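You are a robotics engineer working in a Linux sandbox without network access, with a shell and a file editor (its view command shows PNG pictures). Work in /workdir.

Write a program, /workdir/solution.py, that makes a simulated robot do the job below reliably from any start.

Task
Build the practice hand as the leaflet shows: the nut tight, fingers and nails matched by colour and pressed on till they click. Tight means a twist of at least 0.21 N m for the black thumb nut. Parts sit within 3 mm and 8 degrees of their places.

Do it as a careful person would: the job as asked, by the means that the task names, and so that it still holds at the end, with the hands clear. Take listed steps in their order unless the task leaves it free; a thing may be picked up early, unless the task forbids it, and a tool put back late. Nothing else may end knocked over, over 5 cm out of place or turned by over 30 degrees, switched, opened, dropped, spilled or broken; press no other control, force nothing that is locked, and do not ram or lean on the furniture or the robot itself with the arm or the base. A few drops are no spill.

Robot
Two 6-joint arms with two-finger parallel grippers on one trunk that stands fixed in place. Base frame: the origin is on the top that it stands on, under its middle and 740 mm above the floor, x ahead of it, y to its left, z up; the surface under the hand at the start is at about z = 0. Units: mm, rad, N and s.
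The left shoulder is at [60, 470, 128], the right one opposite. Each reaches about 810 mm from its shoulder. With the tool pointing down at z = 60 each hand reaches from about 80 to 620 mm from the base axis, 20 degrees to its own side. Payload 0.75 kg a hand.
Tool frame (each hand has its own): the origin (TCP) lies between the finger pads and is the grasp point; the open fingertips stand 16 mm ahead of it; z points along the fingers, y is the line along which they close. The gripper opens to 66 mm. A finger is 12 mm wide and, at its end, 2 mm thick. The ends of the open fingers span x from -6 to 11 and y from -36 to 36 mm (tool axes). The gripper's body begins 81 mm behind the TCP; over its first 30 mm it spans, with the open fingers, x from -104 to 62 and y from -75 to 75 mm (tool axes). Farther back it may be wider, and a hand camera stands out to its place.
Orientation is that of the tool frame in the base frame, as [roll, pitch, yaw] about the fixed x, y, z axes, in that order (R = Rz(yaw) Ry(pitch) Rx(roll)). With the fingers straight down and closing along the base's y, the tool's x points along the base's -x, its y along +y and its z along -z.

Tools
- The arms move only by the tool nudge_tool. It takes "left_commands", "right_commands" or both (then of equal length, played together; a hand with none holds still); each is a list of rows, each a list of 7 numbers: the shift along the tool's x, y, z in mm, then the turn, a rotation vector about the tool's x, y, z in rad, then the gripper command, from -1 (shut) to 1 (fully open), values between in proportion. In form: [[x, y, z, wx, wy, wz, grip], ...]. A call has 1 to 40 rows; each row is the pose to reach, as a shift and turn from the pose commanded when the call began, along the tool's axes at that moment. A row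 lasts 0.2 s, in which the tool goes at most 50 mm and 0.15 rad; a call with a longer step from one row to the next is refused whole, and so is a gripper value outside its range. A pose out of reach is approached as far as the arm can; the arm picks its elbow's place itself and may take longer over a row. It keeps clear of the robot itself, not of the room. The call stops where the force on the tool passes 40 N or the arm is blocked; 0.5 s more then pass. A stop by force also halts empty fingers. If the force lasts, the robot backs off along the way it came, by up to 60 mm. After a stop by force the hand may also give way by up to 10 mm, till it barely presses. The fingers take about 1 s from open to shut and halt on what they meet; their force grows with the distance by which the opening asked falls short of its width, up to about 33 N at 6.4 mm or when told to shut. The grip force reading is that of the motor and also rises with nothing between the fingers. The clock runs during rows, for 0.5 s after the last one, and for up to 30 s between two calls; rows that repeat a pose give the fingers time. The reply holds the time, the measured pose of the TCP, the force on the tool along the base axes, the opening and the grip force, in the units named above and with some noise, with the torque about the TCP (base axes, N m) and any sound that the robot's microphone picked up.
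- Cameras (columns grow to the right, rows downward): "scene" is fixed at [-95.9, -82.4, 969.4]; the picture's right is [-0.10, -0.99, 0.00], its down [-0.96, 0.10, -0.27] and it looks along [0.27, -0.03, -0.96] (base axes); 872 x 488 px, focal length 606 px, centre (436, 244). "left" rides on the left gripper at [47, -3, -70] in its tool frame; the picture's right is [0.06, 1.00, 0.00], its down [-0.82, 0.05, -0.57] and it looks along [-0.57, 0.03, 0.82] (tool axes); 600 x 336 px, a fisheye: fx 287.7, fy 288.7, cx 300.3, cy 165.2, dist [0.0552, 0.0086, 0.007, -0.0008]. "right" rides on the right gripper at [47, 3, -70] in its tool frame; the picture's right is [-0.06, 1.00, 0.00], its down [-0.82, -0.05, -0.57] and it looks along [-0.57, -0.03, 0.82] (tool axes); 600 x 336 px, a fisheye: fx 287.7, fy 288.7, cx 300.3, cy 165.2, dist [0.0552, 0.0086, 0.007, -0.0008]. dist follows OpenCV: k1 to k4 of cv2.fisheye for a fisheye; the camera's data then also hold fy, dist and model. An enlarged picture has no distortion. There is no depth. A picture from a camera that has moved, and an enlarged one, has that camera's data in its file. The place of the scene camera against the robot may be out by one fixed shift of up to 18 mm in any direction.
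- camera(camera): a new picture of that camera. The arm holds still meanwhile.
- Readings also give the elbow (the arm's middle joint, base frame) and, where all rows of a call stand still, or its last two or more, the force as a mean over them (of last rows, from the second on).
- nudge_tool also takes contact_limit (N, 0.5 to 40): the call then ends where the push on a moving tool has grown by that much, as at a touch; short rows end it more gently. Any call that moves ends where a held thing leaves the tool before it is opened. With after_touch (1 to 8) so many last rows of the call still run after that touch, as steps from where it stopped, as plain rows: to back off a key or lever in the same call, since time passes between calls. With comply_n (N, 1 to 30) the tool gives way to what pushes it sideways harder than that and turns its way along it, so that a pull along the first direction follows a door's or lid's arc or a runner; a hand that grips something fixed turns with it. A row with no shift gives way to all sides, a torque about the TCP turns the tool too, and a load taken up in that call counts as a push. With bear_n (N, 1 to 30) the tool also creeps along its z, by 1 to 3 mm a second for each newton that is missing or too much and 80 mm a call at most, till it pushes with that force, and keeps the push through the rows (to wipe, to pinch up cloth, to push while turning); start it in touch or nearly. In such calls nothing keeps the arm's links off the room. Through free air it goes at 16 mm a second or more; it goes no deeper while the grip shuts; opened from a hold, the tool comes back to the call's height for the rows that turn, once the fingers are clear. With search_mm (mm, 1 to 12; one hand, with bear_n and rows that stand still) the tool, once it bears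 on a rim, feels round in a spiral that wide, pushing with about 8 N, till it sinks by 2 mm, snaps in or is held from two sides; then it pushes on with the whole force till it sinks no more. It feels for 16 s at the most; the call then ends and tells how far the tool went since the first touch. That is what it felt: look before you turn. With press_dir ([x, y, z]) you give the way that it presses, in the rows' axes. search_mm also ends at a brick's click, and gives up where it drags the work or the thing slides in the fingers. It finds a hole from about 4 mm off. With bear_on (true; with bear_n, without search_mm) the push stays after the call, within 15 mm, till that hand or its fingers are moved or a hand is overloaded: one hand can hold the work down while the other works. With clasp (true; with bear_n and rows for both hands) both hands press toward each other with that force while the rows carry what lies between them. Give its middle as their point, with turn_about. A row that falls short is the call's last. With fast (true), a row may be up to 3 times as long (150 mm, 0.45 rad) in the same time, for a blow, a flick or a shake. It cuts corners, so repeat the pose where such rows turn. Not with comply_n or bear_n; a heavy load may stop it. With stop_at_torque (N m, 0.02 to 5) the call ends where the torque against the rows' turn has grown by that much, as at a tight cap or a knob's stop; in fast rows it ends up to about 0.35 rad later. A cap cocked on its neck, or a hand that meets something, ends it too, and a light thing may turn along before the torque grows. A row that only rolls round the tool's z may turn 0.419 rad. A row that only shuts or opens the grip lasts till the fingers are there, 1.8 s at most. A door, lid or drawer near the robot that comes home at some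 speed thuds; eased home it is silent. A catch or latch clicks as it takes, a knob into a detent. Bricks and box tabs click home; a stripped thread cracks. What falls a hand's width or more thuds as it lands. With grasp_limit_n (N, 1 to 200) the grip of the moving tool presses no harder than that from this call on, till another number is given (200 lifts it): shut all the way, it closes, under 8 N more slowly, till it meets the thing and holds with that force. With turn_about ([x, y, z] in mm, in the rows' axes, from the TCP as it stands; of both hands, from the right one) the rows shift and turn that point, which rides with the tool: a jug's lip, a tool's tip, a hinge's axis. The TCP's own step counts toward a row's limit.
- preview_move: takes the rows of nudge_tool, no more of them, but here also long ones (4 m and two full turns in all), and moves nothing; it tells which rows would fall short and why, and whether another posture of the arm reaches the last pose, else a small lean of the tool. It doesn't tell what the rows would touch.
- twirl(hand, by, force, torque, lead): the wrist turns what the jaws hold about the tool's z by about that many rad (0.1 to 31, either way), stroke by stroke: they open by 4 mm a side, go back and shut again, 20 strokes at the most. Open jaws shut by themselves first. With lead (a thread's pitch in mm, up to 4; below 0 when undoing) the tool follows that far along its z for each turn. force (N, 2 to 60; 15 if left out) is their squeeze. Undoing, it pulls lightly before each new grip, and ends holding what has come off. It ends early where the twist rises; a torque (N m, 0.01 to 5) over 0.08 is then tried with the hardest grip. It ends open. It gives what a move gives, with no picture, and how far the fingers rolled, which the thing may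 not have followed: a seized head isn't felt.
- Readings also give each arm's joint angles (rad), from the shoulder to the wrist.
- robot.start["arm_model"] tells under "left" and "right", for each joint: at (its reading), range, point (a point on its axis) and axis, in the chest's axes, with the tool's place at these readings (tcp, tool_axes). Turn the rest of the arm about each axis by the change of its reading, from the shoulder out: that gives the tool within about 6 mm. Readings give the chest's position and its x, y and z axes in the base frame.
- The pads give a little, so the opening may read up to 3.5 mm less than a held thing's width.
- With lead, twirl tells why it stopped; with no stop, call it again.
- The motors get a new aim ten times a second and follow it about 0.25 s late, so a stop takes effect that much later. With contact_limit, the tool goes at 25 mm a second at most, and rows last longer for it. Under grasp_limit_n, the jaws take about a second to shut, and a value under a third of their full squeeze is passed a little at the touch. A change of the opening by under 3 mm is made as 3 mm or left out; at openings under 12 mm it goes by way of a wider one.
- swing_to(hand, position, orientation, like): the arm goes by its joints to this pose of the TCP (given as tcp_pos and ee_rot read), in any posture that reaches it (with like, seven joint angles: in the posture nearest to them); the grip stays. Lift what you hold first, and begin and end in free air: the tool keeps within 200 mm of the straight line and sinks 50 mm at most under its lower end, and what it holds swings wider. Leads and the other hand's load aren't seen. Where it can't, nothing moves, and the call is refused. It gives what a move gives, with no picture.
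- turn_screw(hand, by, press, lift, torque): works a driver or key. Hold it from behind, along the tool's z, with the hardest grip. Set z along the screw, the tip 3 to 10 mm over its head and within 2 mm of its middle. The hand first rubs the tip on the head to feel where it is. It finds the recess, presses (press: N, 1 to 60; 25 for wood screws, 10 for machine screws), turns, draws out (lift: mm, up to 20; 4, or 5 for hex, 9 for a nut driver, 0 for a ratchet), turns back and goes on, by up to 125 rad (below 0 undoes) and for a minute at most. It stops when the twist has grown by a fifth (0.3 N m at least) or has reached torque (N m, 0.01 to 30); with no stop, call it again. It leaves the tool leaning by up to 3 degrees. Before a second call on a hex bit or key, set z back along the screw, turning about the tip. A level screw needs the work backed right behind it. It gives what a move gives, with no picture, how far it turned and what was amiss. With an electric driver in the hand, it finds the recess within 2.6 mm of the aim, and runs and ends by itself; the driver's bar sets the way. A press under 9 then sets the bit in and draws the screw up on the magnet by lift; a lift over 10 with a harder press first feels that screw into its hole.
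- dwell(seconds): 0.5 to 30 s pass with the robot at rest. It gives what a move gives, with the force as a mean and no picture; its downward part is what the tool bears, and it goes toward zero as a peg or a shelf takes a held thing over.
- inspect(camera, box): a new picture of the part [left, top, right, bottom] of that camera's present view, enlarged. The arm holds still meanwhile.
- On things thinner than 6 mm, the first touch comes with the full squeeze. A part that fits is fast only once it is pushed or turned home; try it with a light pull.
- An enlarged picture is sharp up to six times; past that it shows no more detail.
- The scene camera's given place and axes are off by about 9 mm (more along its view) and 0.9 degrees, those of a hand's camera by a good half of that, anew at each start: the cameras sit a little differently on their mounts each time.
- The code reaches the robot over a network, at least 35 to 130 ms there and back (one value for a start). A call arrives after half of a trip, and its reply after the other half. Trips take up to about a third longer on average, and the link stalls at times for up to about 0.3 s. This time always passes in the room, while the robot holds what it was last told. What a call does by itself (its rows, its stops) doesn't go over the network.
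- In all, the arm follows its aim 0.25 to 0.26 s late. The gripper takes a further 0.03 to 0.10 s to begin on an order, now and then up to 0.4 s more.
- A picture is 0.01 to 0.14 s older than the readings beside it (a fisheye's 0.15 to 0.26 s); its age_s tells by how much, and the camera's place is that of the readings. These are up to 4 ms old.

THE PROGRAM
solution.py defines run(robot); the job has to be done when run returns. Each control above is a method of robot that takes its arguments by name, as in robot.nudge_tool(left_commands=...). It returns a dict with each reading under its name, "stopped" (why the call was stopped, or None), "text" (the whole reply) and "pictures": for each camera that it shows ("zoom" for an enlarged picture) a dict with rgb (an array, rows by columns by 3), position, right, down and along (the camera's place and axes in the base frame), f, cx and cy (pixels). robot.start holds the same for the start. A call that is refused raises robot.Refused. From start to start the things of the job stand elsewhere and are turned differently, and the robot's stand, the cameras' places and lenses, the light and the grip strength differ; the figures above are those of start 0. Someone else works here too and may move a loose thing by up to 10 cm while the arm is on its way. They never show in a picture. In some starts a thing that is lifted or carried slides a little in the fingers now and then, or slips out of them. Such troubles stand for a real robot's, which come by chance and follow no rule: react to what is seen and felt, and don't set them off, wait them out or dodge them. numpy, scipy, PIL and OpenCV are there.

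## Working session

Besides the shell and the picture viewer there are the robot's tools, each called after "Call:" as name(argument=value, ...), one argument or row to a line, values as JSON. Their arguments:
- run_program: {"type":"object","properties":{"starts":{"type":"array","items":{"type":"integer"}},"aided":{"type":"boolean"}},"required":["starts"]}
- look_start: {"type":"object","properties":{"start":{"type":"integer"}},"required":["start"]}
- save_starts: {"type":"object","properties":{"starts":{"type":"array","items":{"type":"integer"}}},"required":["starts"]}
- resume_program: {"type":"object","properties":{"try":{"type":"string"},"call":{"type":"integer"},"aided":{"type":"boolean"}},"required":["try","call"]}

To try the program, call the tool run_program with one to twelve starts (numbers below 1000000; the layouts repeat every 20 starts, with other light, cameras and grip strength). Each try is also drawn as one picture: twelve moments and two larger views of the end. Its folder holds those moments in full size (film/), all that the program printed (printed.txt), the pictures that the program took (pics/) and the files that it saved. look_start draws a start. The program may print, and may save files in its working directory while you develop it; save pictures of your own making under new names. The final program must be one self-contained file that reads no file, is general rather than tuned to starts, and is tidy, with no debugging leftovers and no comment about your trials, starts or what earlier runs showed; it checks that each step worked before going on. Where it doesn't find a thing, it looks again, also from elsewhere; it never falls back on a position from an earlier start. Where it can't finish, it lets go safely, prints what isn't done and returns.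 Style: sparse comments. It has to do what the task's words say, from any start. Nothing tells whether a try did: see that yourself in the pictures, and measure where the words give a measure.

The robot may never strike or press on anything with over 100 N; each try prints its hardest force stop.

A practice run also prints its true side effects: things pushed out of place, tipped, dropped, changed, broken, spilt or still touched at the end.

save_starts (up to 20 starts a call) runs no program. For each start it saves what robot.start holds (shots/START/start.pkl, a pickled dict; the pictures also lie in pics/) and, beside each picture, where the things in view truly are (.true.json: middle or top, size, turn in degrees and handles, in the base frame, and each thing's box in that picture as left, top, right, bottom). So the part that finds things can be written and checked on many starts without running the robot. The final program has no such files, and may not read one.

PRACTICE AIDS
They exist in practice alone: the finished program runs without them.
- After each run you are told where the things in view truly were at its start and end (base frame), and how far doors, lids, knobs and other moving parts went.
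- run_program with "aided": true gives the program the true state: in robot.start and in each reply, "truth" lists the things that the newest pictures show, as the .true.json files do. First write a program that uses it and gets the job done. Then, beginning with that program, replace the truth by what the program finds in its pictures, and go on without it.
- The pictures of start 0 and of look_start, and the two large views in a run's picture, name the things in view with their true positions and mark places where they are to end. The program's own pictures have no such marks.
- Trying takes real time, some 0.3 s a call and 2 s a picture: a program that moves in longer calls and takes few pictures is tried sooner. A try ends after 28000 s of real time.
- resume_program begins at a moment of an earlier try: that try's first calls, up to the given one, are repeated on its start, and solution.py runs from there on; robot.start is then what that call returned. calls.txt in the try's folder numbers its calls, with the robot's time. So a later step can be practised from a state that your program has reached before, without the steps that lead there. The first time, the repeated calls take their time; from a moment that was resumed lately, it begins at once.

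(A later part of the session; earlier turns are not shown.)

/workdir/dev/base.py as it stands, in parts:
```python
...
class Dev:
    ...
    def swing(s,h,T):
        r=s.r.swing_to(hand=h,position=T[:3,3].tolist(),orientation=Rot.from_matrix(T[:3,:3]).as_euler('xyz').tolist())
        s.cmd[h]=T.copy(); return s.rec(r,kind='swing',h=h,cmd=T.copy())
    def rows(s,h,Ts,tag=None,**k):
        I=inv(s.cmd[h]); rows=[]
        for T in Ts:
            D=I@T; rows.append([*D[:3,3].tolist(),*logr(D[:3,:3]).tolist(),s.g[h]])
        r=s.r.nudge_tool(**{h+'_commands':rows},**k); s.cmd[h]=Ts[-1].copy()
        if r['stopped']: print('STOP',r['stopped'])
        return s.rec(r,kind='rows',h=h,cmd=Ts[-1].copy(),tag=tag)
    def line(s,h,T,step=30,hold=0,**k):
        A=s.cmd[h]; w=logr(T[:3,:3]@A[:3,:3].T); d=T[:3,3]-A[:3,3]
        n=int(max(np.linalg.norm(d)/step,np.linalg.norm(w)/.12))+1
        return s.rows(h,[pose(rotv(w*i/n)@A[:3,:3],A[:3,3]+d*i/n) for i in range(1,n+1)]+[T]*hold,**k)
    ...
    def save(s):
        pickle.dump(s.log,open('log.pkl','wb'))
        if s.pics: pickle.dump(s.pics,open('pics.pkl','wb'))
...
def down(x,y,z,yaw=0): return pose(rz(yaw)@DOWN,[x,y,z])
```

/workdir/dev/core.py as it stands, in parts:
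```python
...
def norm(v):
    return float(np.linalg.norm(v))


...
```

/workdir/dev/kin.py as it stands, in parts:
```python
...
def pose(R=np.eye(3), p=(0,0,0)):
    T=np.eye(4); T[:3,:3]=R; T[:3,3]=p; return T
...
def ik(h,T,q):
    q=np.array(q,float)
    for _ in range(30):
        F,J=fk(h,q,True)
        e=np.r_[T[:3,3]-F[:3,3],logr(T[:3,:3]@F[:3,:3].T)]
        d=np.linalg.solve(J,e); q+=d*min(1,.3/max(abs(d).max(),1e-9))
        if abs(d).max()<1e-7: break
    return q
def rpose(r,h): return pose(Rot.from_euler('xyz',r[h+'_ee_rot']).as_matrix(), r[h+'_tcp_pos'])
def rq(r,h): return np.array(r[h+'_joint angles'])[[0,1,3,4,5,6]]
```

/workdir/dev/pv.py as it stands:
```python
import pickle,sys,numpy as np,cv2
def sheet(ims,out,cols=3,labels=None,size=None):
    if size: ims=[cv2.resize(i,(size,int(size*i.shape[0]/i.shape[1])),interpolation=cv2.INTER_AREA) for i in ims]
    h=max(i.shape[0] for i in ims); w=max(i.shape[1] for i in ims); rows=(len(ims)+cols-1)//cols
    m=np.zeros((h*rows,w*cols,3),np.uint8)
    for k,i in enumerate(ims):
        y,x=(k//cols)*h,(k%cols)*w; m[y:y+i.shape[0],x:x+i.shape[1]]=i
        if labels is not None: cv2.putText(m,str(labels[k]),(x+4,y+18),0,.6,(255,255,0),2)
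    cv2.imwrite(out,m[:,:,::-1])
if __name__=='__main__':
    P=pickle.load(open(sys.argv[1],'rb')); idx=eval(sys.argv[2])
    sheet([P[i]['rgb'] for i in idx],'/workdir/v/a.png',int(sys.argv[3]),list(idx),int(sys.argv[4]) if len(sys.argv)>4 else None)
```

Call:
run_program(
  starts=[9,1,7],
  aided=true,
)

```text
start 9: the program ran to its end; ended at 87 s after 101 calls; force stops 0; side effects: none; picture: runs/006_start9/film.png
truly, at the start (base frame, mm): black trainer plate middle [231.0, -41.0, 44.0], turned -90.0 degrees; pink wrist block middle [110.0, 251.0, 18.0], turned -155.0 degrees; practice palm middle [275.0, 179.0, 19.0], turned -90.0 degrees; wrist washer middle [233.0, 94.0, 17.0], turned -90.0 degrees; black thumb nut middle [163.0, 93.0, 16.0], turned -90.0 degrees; practice thumb middle [287.0, -198.0, 16.0], turned 58.0 degrees; index finger middle [131.0, -207.0, 16.0], turned 24.0 degrees; middle finger middle [340.0, -211.0, 16.0], turned 8.0 degrees; ring finger middle [183.0, -209.0, 16.0], turned -8.0 degrees; little finger middle [235.0, -200.0, 16.0], turned -24.0 degrees; blue false nail middle [185.0, -304.0, 22.0], turned 58.0 degrees; green false nail middle [339.0, -302.0, 22.0], turned 24.0 degrees; yellow false nail middle [235.0, -302.0, 22.0], turned 8.0 degrees; orange false nail middle [288.0, -301.0, 22.0], turned -8.0 degrees; pink false nail middle [133.0, -304.0, 22.0], turned -24.0 degrees; teal face towel middle [375.0, 419.0, 22.0], its own corners [[468.0, 492.0, 5.0], [379.0, 391.0, 3.0], [439.0, 387.0, 14.0], [277.0, 532.0, 3.0]], 24% lying open
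truly, at the end (base frame, mm): black trainer plate middle [231.0, -41.0, 44.0], turned -90.0 degrees; pink wrist block middle [110.0, 251.0, 18.0], turned -155.0 degrees; practice palm middle [275.0, 179.0, 19.0], turned -90.0 degrees; wrist washer middle [233.0, 94.0, 17.0], turned -90.0 degrees; black thumb nut middle [163.0, 93.0, 16.0], turned -90.0 degrees; practice thumb middle [287.0, -198.0, 16.0], turned 58.0 degrees; index finger middle [131.0, -207.0, 16.0], turned 24.0 degrees; middle finger middle [340.0, -211.0, 16.0], turned 8.0 degrees; ring finger middle [183.0, -209.0, 16.0], turned -8.0 degrees; little finger middle [235.0, -200.0, 16.0], turned -24.0 degrees; blue false nail middle [185.0, -304.0, 22.0], turned 58.0 degrees; green false nail middle [339.0, -302.0, 22.0], turned 24.0 degrees; yellow false nail middle [235.0, -302.0, 22.0], turned 8.0 degrees; orange false nail middle [288.0, -301.0, 22.0], turned -8.0 degrees; pink false nail middle [133.0, -304.0, 22.0], turned -24.0 degrees; hand parts board middle [234.0, -41.0, 11.0], turned -90.0 degrees

start 1: the program ran to its end; ended at 67 s after 69 calls; force stops 0; side effects: none; picture: runs/006_start1/film.png
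truly, at the start (base frame, mm): black trainer plate middle [245.0, -46.0, 44.0], turned -91.0 degrees; pink wrist block middle [135.0, 216.0, 18.0], turned -104.0 degrees; practice palm middle [294.0, 172.0, 19.0], turned -91.0 degrees; wrist washer middle [250.0, 89.0, 17.0], turned -91.0 degrees; black thumb nut middle [180.0, 90.0, 16.0], turned -91.0 degrees; practice thumb middle [296.0, -205.0, 16.0], turned 57.0 degrees; index finger middle [140.0, -209.0, 16.0], turned 23.0 degrees; middle finger middle [348.0, -219.0, 16.0], turned 7.0 degrees; ring finger middle [191.0, -212.0, 16.0], turned -9.0 degrees; little finger middle [244.0, -205.0, 16.0], turned -25.0 degrees; blue false nail middle [191.0, -308.0, 22.0], turned 57.0 degrees; green false nail middle [345.0, -310.0, 22.0], turned 23.0 degrees; yellow false nail middle [241.0, -307.0, 22.0], turned 7.0 degrees; orange false nail middle [294.0, -308.0, 22.0], turned -9.0 degrees; pink false nail middle [139.0, -306.0, 22.0], turned -25.0 degrees; hand parts board middle [247.0, -46.0, 11.0], turned -91.0 degrees
truly, at the end (base frame, mm): black trainer plate middle [245.0, -46.0, 44.0], turned -91.0 degrees; pink wrist block middle [135.0, 216.0, 18.0], turned -104.0 degrees; practice palm middle [294.0, 172.0, 19.0], turned -91.0 degrees; wrist washer middle [250.0, 89.0, 17.0], turned -91.0 degrees; black thumb nut middle [180.0, 90.0, 16.0], turned -91.0 degrees; practice thumb middle [296.0, -205.0, 16.0], turned 57.0 degrees; index finger middle [140.0, -209.0, 16.0], turned 23.0 degrees; middle finger middle [348.0, -219.0, 16.0], turned 7.0 degrees; ring finger middle [191.0, -212.0, 16.0], turned -9.0 degrees; little finger middle [244.0, -205.0, 16.0], turned -25.0 degrees; blue false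 nail middle [191.0, -308.0, 22.0], turned 57.0 degrees; green false nail middle [345.0, -310.0, 22.0], turned 23.0 degrees; yellow false nail middle [241.0, -307.0, 22.0], turned 7.0 degrees; orange false nail middle [294.0, -308.0, 22.0], turned -9.0 degrees; pink false nail middle [139.0, -306.0, 22.0], turned -25.0 degrees; hand parts board middle [247.0, -46.0, 11.0], turned -91.0 degrees

start 7: the program ran to its end; ended at 65 s after 69 calls; force stops 0; side effects: none; picture: runs/006_start7/film.png
truly, at the start (base frame, mm): black trainer plate middle [233.0, -40.0, 44.0], turned -90.0 degrees; pink wrist block middle [117.0, 233.0, 18.0], turned -83.0 degrees; practice palm middle [274.0, 190.0, 19.0], turned 100.0 degrees; wrist washer middle [235.0, 95.0, 17.0], turned -90.0 degrees; black thumb nut middle [150.0, 91.0, 16.0], turned -149.0 degrees; practice thumb middle [287.0, -197.0, 16.0], turned 58.0 degrees; index finger middle [113.0, -222.0, 16.0], turned -177.0 degrees; middle finger middle [340.0, -210.0, 16.0], turned 8.0 degrees; ring finger middle [183.0, -207.0, 16.0], turned -8.0 degrees; little finger middle [235.0, -198.0, 16.0], turned -24.0 degrees; blue false nail middle [184.0, -302.0, 22.0], turned 58.0 degrees; green false nail middle [338.0, -302.0, 22.0], turned 24.0 degrees; yellow false nail middle [235.0, -301.0, 22.0], turned 8.0 degrees; orange false nail middle [288.0, -301.0, 22.0], turned -8.0 degrees; pink false nail middle [132.0, -302.0, 22.0], turned -24.0 degrees; teal face towel middle [375.0, 419.0, 22.0], its own corners [[468.0, 492.0, 5.0], [379.0, 391.0, 3.0], [439.0, 387.0, 14.0], [277.0, 532.0, 3.0]], 24% lying open
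truly, at the end (base frame, mm): black trainer plate middle [233.0, -40.0, 44.0], turned -90.0 degrees; pink wrist block middle [117.0, 233.0, 18.0], turned -83.0 degrees; practice palm middle [274.0, 190.0, 19.0], turned 100.0 degrees; wrist washer middle [235.0, 95.0, 17.0], turned -90.0 degrees; black thumb nut middle [150.0, 91.0, 16.0], turned -149.0 degrees; practice thumb middle [287.0, -197.0, 16.0], turned 58.0 degrees; index finger middle [113.0, -222.0, 16.0], turned -177.0 degrees; middle finger middle [340.0, -210.0, 16.0], turned 8.0 degrees; ring finger middle [183.0, -207.0, 16.0], turned -8.0 degrees; little finger middle [235.0, -198.0, 16.0], turned -24.0 degrees; blue false nail middle [184.0, -302.0, 22.0], turned 58.0 degrees; green false nail middle [338.0, -302.0, 22.0], turned 24.0 degrees; yellow false nail middle [235.0, -301.0, 22.0], turned 8.0 degrees; orange false nail middle [288.0, -301.0, 22.0], turned -8.0 degrees; pink false nail middle [132.0, -302.0, 22.0], turned -24.0 degrees; hand parts board middle [235.0, -40.0, 11.0], turned -90.0 degrees
```

```bash
cd /workdir/dev; python3 -c "
import pickle,itertools
from pv import sheet
P=pickle.load(open('../runs/006_start9/pics.pkl','rb'))
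for k,g in itertools.groupby(enumerate(P),lambda e:e[1]['tag']):
    g=list(g); print(k,[i for i,p in g],g[0][1]['last'][g[0][1]['cam']+'_width'],end='; ')
X=[i for i,p in enumerate(P) if p['tag'][0]=='X']
idx=[2,3,14,X[2],X[5],X[8]]
sheet([P[i]['rgb'] for i in idx],'../v/a.png',3,idx)
"
```

```text
right0 [0, 1, 2, 3] 65.9; right1 [4, 5, 6, 7] 42.8; right2 [8, 9, 10] 23.0; right3 [11, 12, 13] 0.0; right4 [14, 15, 16] 13.0; right5 [17, 18, 19, 20] 65.9; left0 [21, 22, 23, 24] 65.9; left1 [25, 26, 27, 28] 42.8; left2 [29, 30, 31] 23.0; left3 [32, 33, 34] 0.0; left4 [35, 36, 37] 13.0; left5 [38, 39, 40, 41] 65.9; R0 [42, 43, 44, 45] 33.1; X0 [46, 47, 48] 65.9; R1 [49, 50, 51, 52] 33.1; X1 [53, 54, 55] 65.9; R2 [56, 57, 58] 0.0; X2 [59, 60, 61] 65.9; 
```

View /workdir/v/a.png

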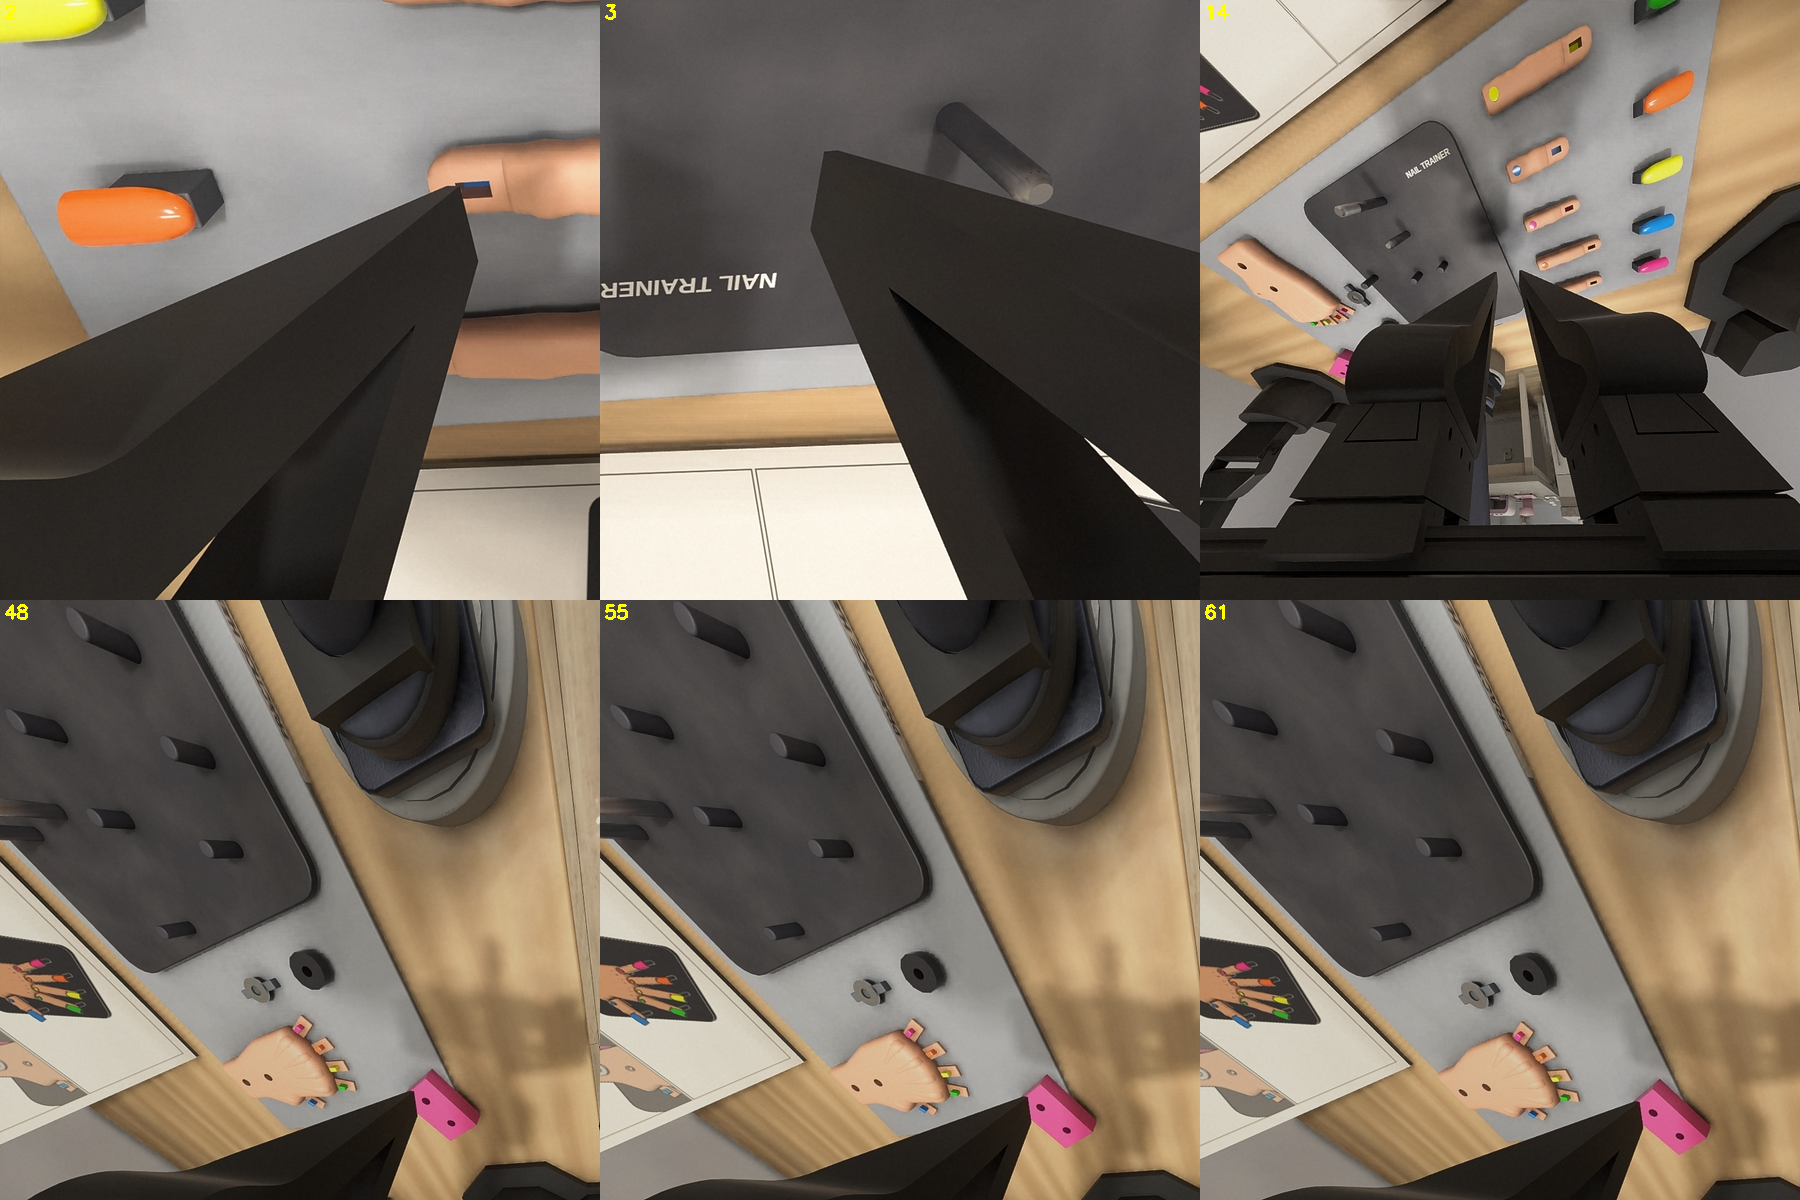

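```bash
cd /workdir/dev; python3 -c "
import pickle,itertools
from pv import sheet
P=pickle.load(open('../runs/006_start9/pics.pkl','rb'))
l=P[46]['last']; print({k:l[k] for k in l if 'pos' in k or 'rot' in k or 'angles' in k}, P[46]['position'],P[46]['along'])
L=pickle.load(open('../runs/006_start9/log.pkl','rb'))
for e in L[-12:]: print(e['kind'],e['left_tcp_pos'],e['left_ee_rot'],e['left_joint angles'],[k for k in e if len(k)>30])
idx=[46,0,21]
sheet([P[i]['rgb'] for i in idx],'../v/a.png',3,idx)
"
```

```text
{'left_tcp_pos': [-48.1, 151.3, 201.1], 'left_ee_rot': [-3.048, 0.101, -1.829], 'left_joint angles': [1.946, 0.0, 0.0, 1.669, -0.082, 1.585, -3.028], 'right_tcp_pos': [41.1, -200.9, 204.2], 'right_ee_rot': [3.124, 0.002, 1.571], 'right_joint angles': [1.655, -0.288, 0.0, 1.955, -0.017, 1.478, -3.058], 'chest position': [-0.2, 0.2, 128.1]} [-65.5 100.3 266.5] [ 0.2092  0.6209 -0.7554]
rows [-82.4, 161.1, 205.4] [-3.112, 0.031, -1.67] [2.012, -0.035, 0.0, 1.689, -0.017, 1.525, -2.8] ['right hand out of reach, approached as far as the arm can', "right joints allow a turn about the tool's z of"]
dwell [-82.6, 160.9, 205.9] [-3.114, 0.029, -1.67] [2.012, -0.037, 0.0, 1.688, -0.017, 1.525, -2.8] []
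rows [-48.1, 151.6, 200.7] [-3.047, 0.103, -1.831] [1.946, 0.0, 0.0, 1.669, -0.082, 1.585, -3.028] ['left hand out of reach, approached as far as the arm can', "left joints allow a turn about the tool's z of"]
dwell [-48.1, 151.3, 201.1] [-3.048, 0.101, -1.829] [1.946, 0.0, 0.0, 1.669, -0.082, 1.585, -3.028] []
rows [-48.0, 151.1, 201.4] [-3.048, 0.101, -1.829] [1.946, 0.0, 0.0, 1.667, -0.082, 1.585, -3.028] ['right hand out of reach, approached as far as the arm can', "right joints allow a turn about the tool's z of"]
dwell [-48.0, 150.8, 201.6] [-3.048, 0.101, -1.829] [1.946, 0.0, 0.0, 1.665, -0.082, 1.585, -3.028] []
rows [-48.0, 150.6, 201.7] [-3.048, 0.099, -1.829] [1.946, 0.002, 0.0, 1.665, -0.082, 1.587, -3.028] ["left joints allow a turn about the tool's z of"]
dwell [-47.9, 150.7, 202.0] [-3.048, 0.099, -1.829] [1.946, 0.002, 0.0, 1.663, -0.082, 1.587, -3.028] []
rows [-47.9, 150.4, 202.1] [-3.048, 0.099, -1.829] [1.946, 0.002, 0.0, 1.662, -0.084, 1.587, -3.028] ["right joints allow a turn about the tool's z of"]
dwell [-47.9, 150.2, 202.2] [-3.046, 0.099, -1.829] [1.944, 0.002, 0.0, 1.662, -0.084, 1.587, -3.028] []
rows [-47.8, 150.2, 202.2] [-3.046, 0.099, -1.829] [1.944, 0.002, 0.0, 1.662, -0.084, 1.587, -3.028] ["left joints allow a turn about the tool's z of"]
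dwell [-47.7, 150.0, 202.3] [-3.046, 0.099, -1.829] [1.944, 0.003, 0.0, 1.662, -0.084, 1.587, -3.028] []
```

View /workdir/v/a.png

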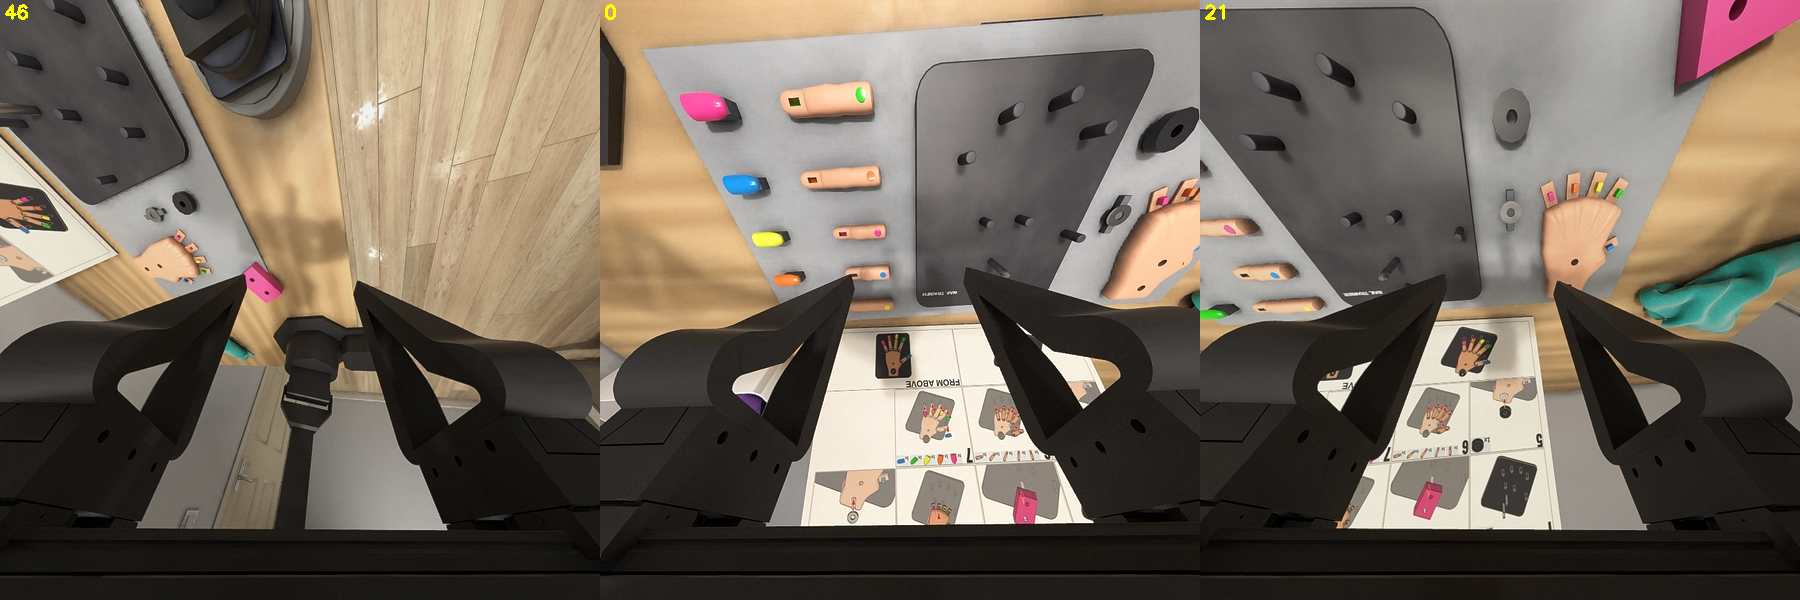

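```bash
cd /workdir/dev; cat > t4.py <<'E'
def run(robot):
    d=Dev(robot); h='right'
    T=down(260,-60,130); r=d.swing(h,T)
    rad=np.array([200,410,0.]); rad/=np.linalg.norm(rad); tan=np.cross([0,0,1],rad)
    for name,v,st,n in (('rad',rad,.25,24),('tan',tan,.25,16),('z',np.array([0,0,-1.]),1,24)):
        for k in list(range(1,n+1))+list(range(n-1,-1,-1)):
            d.rows(h,[pose(T[:3,:3],T[:3,3]+v*st*k)],tag=(name,k*st))
    d.save()
E
cat kin.py cam.py base.py t4.py > ../solution.py
cat > plot.py <<'E'
import numpy as np,cv2
def plot(panels,out='/workdir/v/a.png',w=1400,h=170):
    im=np.full((h*len(panels),w,3),255,np.uint8); cols=[(200,0,0),(0,140,0),(0,0,220),(0,140,200),(160,0,160),(90,90,90)]
    for k,(name,ys) in enumerate(panels):
        lo=min(np.nanmin(y) for y in ys); hi=max(np.nanmax(y) for y in ys)+1e-9
        f=lambda v:int(k*h+h-8-(v-lo)/(hi-lo)*(h-24))
        cv2.line(im,(0,k*h),(w,k*h),(0,0,0))
        if lo<0<hi: cv2.line(im,(0,f(0)),(w,f(0)),(200,200,200))
        for y,c in zip(ys,cols):
            P=np.array([[int(10+i*(w-20)/(len(y)-1)),f(v)] for i,v in enumerate(y)]); cv2.polylines(im,[P],False,c,1,cv2.LINE_AA)
            for p in P: cv2.circle(im,tuple(int(a) for a in p),2,c,-1)
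        cv2.putText(im,f'{name} [{lo:.1f},{hi:.1f}]',(4,k*h+14),0,.5,(0,0,0),1)
    cv2.imwrite(out,im)
E
cat > an2.py <<'E'
from kin import *
from plot import plot
import pickle,sys,glob
L=pickle.load(open(sys.argv[1]+'/log.pkl','rb')); h='right'
Q=[];C=[];F=[];E=[]
rad=np.array([200,410,0.]); rad/=np.linalg.norm(rad); B=np.array([rad,np.cross([0,0,1],rad),[0,0,1]])
for e in L:
    Q.append(ik(h,rpose(e,h),rq(e,h))); C.append(ik(h,e['cmd'],Q[-1])); F.append(B@e[h+'_force']); E.append(B@(rpose(e,h)[:3,3]-e['cmd'][:3,3]))
Q,C,F,E=map(np.array,(Q,C,F,E))
plot([(f'q{j}',[(Q[:,j]-C[0,j])*1000,(C[:,j]-C[0,j])*1000]) for j in (0,1,2,4)]+[('F rad tan z',F.T),('err rad tan',E.T[:2])])
E
```

```text
(no output)
```

Call:
run_program(
  starts=[9],
  aided=true,
)

```text
start 9: the program ran to its end; ended at 104 s after 129 calls; force stops 0; side effects: none; picture: runs/007_start9/film.png
truly, at the start (base frame, mm): black trainer plate middle [231.0, -41.0, 44.0], turned -90.0 degrees; pink wrist block middle [110.0, 251.0, 18.0], turned -155.0 degrees; practice palm middle [275.0, 179.0, 19.0], turned -90.0 degrees; wrist washer middle [233.0, 94.0, 17.0], turned -90.0 degrees; black thumb nut middle [163.0, 93.0, 16.0], turned -90.0 degrees; practice thumb middle [287.0, -198.0, 16.0], turned 58.0 degrees; index finger middle [131.0, -207.0, 16.0], turned 24.0 degrees; middle finger middle [340.0, -211.0, 16.0], turned 8.0 degrees; ring finger middle [183.0, -209.0, 16.0], turned -8.0 degrees; little finger middle [235.0, -200.0, 16.0], turned -24.0 degrees; blue false nail middle [185.0, -304.0, 22.0], turned 58.0 degrees; green false nail middle [339.0, -302.0, 22.0], turned 24.0 degrees; yellow false nail middle [235.0, -302.0, 22.0], turned 8.0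 degrees; orange false nail middle [288.0, -301.0, 22.0], turned -8.0 degrees; pink false nail middle [133.0, -304.0, 22.0], turned -24.0 degrees; teal face towel middle [375.0, 419.0, 22.0], its own corners [[468.0, 492.0, 5.0], [379.0, 391.0, 3.0], [439.0, 387.0, 14.0], [277.0, 532.0, 3.0]], 24% lying open
truly, at the end (base frame, mm): black trainer plate middle [231.0, -41.0, 44.0], turned -90.0 degrees; pink wrist block middle [110.0, 251.0, 18.0], turned -155.0 degrees; practice palm middle [275.0, 179.0, 19.0], turned -90.0 degrees; wrist washer middle [233.0, 94.0, 17.0], turned -90.0 degrees; black thumb nut middle [163.0, 93.0, 16.0], turned -90.0 degrees; practice thumb middle [287.0, -198.0, 16.0], turned 58.0 degrees; index finger middle [131.0, -207.0, 16.0], turned 24.0 degrees; middle finger middle [340.0, -211.0, 16.0], turned 8.0 degrees; ring finger middle [183.0, -209.0, 16.0], turned -8.0 degrees; little finger middle [235.0, -200.0, 16.0], turned -24.0 degrees; blue false nail middle [185.0, -304.0, 22.0], turned 58.0 degrees; green false nail middle [339.0, -302.0, 22.0], turned 24.0 degrees; yellow false nail middle [235.0, -302.0, 22.0], turned 8.0 degrees; orange false nail middle [288.0, -301.0, 22.0], turned -8.0 degrees; pink false nail middle [133.0, -304.0, 22.0], turned -24.0 degrees; hand parts board middle [234.0, -41.0, 11.0], turned -90.0 degrees
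```

```bash
cd /workdir/dev; python3 an2.py $(ls -d ../runs/* | tail -1)
```

```text
(no output)
```

View /workdir/v/a.png

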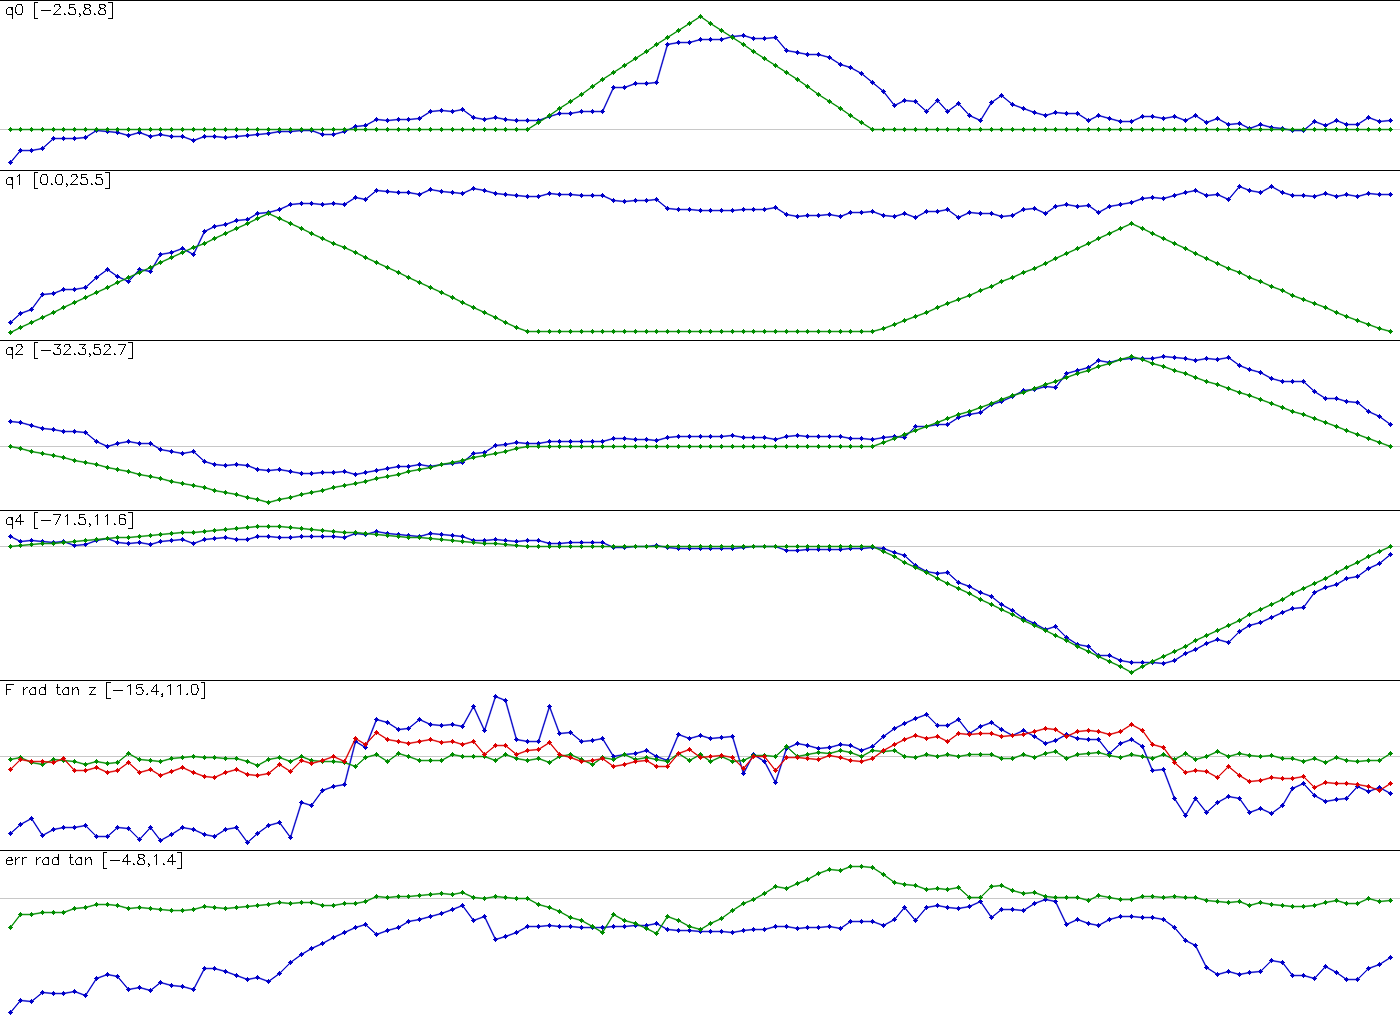

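```bash
cd /workdir; ls; ls dev runs; wc -l dev/*.py; cat dev/kin.py dev/cam.py dev/base.py
```

```text
dev
mont.py
pics
runs
shots
solution.py
start0
v
dev:
T1.pkl
T2.pkl
T3.pkl
T4.pkl
T5.pkl
an1.py
an2.py
base.py
bp.py
cam.py
core.py
devtools.py
kin.py
m1.py
m2.py
m3.py
m4.py
m5.py
m6.py
plot.py
pv.py
t1.py
t2.py
t3.py
t4.py

runs:
002_start9
003_start9
004_start9
005_start9
006_start1
006_start7
006_start9
007_start9
   12 dev/an1.py
   10 dev/an2.py
   31 dev/base.py
   15 dev/bp.py
   23 dev/cam.py
  278 dev/core.py
   65 dev/devtools.py
   36 dev/kin.py
   21 dev/m1.py
   15 dev/m2.py
   70 dev/m3.py
   18 dev/m4.py
   15 dev/m5.py
   26 dev/m6.py
   13 dev/plot.py
   12 dev/pv.py
   12 dev/t1.py
   32 dev/t2.py
   29 dev/t3.py
    8 dev/t4.py
  741 total
import numpy as np
from scipy.spatial.transform import Rotation as Rot
def rotv(v): return Rot.from_rotvec(v).as_matrix()
def logr(R): return Rot.from_matrix(R).as_rotvec()
def pose(R=np.eye(3), p=(0,0,0)):
    T=np.eye(4); T[:3,:3]=R; T[:3,3]=p; return T
def inv(T): return pose(T[:3,:3].T, -T[:3,:3].T@T[:3,3])
def rz(a): return rotv([0,0,a])
def ry(a): return rotv([0,a,0])
def rx(a): return rotv([a,0,0])
SH={'left':np.array([60,470,128.]),'right':np.array([60,-470,128.])}
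SG={'left':np.array([-1,1,1,-1,1,-1.]),'right':np.array([1,1,1,1,1,1.])}
def fk(h,q,jac=False):
    q=np.asarray(q)*SG[h]
    p=SH[h].copy(); ax=[];pt=[]
    R=rz(q[0]); ax.append([0,0,1]);pt.append(p)
    ax.append(R[:,1]);pt.append(p); R=R@ry(q[1])
    p=p+R@[60,0,300]; ax.append(R[:,1]);pt.append(p); R=R@ry(q[2])
    p=p+R@[0,0,300]; ax.append(R[:,2]);pt.append(p); R=R@rz(q[3])
    ax.append(R[:,1]);pt.append(p); R=R@ry(q[4])
    ax.append(R[:,2]);pt.append(p); R=R@rz(q[5])
    p=p+R@[0,0,200]
    T=pose(R,p)
    if not jac: return T
    ax=np.array(ax,float)*SG[h][:,None]
    return T,np.vstack([np.cross(ax,p-np.array(pt)).T,ax.T])
def ik(h,T,q):
    q=np.array(q,float)
    for _ in range(30):
        F,J=fk(h,q,True)
        e=np.r_[T[:3,3]-F[:3,3],logr(T[:3,:3]@F[:3,:3].T)]
        d=np.linalg.solve(J,e); q+=d*min(1,.3/max(abs(d).max(),1e-9))
        if abs(d).max()<1e-7: break
    return q
def rpose(r,h): return pose(Rot.from_euler('xyz',r[h+'_ee_rot']).as_matrix(), r[h+'_tcp_pos'])
def rq(r,h): return np.array(r[h+'_joint angles'])[[0,1,3,4,5,6]]
FISH=dict(f=287.7,fy=288.7,cx=300.3,cy=165.2,dist=[0.0552,0.0086,0.007,-0.0008])
def fish_px(c,u,v):
    r=max(np.hypot(u,v),1e-9); t=np.arctan(r); k=c['dist']
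    d=t*(1+k[0]*t**2+k[1]*t**4+k[2]*t**6+k[3]*t**8)/r
    return c['cx']+c['f']*u*d, c['cy']+c['fy']*v*d
def fish_uv(c,x,y):
    a,b=(x-c['cx'])/c['f'],(y-c['cy'])/c['fy']; d=max(np.hypot(a,b),1e-9); t=d; k=c['dist']
    for _ in range(12): t=d/(1+k[0]*t**2+k[1]*t**4+k[2]*t**6+k[3]*t**8)
    return a*np.tan(t)/d,b*np.tan(t)/d
def box_for(c,u,v,s):
    x0,x1=fish_px(c,u-s,v)[0],fish_px(c,u+s,v)[0]; y=fish_px(c,u,v)[1]
    for _ in range(12):
        y=np.clip(y,5,331); x0=np.clip(x0,0,585); x1=np.clip(x1,x0+12,600)
        P=np.array([fish_uv(c,x,yy) for x in (x0,x1) for yy in (y-5,y+5)]); lo,hi=P.min(0),P.max(0)
        g=c['f']/(1+u*u+v*v+s*s)*.8
        x0+=(u-s-lo[0])*g; x1+=(u+s-hi[0])*g; y+=(v-(lo[1]+hi[1])/2)*g
    y=np.clip(y,5,331); x0=np.clip(x0,0,585); x1=np.clip(x1,x0+12,600)
    return [int(round(k)) for k in (x0,y-5,x1,y+5)]
MOUNT={'left':pose(np.array([[.0597,.9982,0.],[-.8168,.049,-.5748],[-.5738,.0343,.8183]]).T,[47,-2.7,-70]),
       'right':pose(np.array([[-.0597,.9982,0.],[-.8168,-.049,-.5748],[-.5738,-.0343,.8183]]).T,[47,2.7,-70])}
def campose(p): 
    R=np.array([p['right'],p['down'],p['along']],float).T
    return pose(Rot.from_matrix(R).as_matrix(),p['position'])
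import pickle
class Dev:
    def __init__(s,robot):
        s.r=robot; s.last=robot.start; s.log=[]; s.pics=[]
        s.cmd={h:rpose(s.last,h) for h in ('left','right')}
        s.g={'left':1,'right':1}
    def rec(s,r,**k):
        if 'left_tcp_pos' in r: s.last=r
        s.log.append(dict({a:b for a,b in r.items() if a!='pictures'},**k)); return r
    def swing(s,h,T):
        r=s.r.swing_to(hand=h,position=T[:3,3].tolist(),orientation=Rot.from_matrix(T[:3,:3]).as_euler('xyz').tolist())
        s.cmd[h]=T.copy(); return s.rec(r,kind='swing',h=h,cmd=T.copy())
    def rows(s,h,Ts,tag=None,**k):
        I=inv(s.cmd[h]); rows=[]
        for T in Ts:
            D=I@T; rows.append([*D[:3,3].tolist(),*logr(D[:3,:3]).tolist(),s.g[h]])
        r=s.r.nudge_tool(**{h+'_commands':rows},**k); s.cmd[h]=Ts[-1].copy()
        if r['stopped']: print('STOP',r['stopped'])
        return s.rec(r,kind='rows',h=h,cmd=Ts[-1].copy(),tag=tag)
    def line(s,h,T,step=30,hold=0,**k):
        A=s.cmd[h]; w=logr(T[:3,:3]@A[:3,:3].T); d=T[:3,3]-A[:3,3]
        n=int(max(np.linalg.norm(d)/step,np.linalg.norm(w)/.12))+1
        return s.rows(h,[pose(rotv(w*i/n)@A[:3,:3],A[:3,3]+d*i/n) for i in range(1,n+1)]+[T]*hold,**k)
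    def zoom(s,cam,box,tag=None):
        p=s.r.inspect(camera=cam,box=[int(b) for b in box])['pictures']['zoom']
        s.pics.append(dict(p,cam=cam,box=box,tag=tag,last={a:b for a,b in s.last.items() if a not in('pictures',)})); return p
    def save(s):
        pickle.dump(s.log,open('log.pkl','wb'))
        if s.pics: pickle.dump(s.pics,open('pics.pkl','wb'))
DOWN=np.diag([-1.,1,-1])
def down(x,y,z,yaw=0): return pose(rz(yaw)@DOWN,[x,y,z])
```

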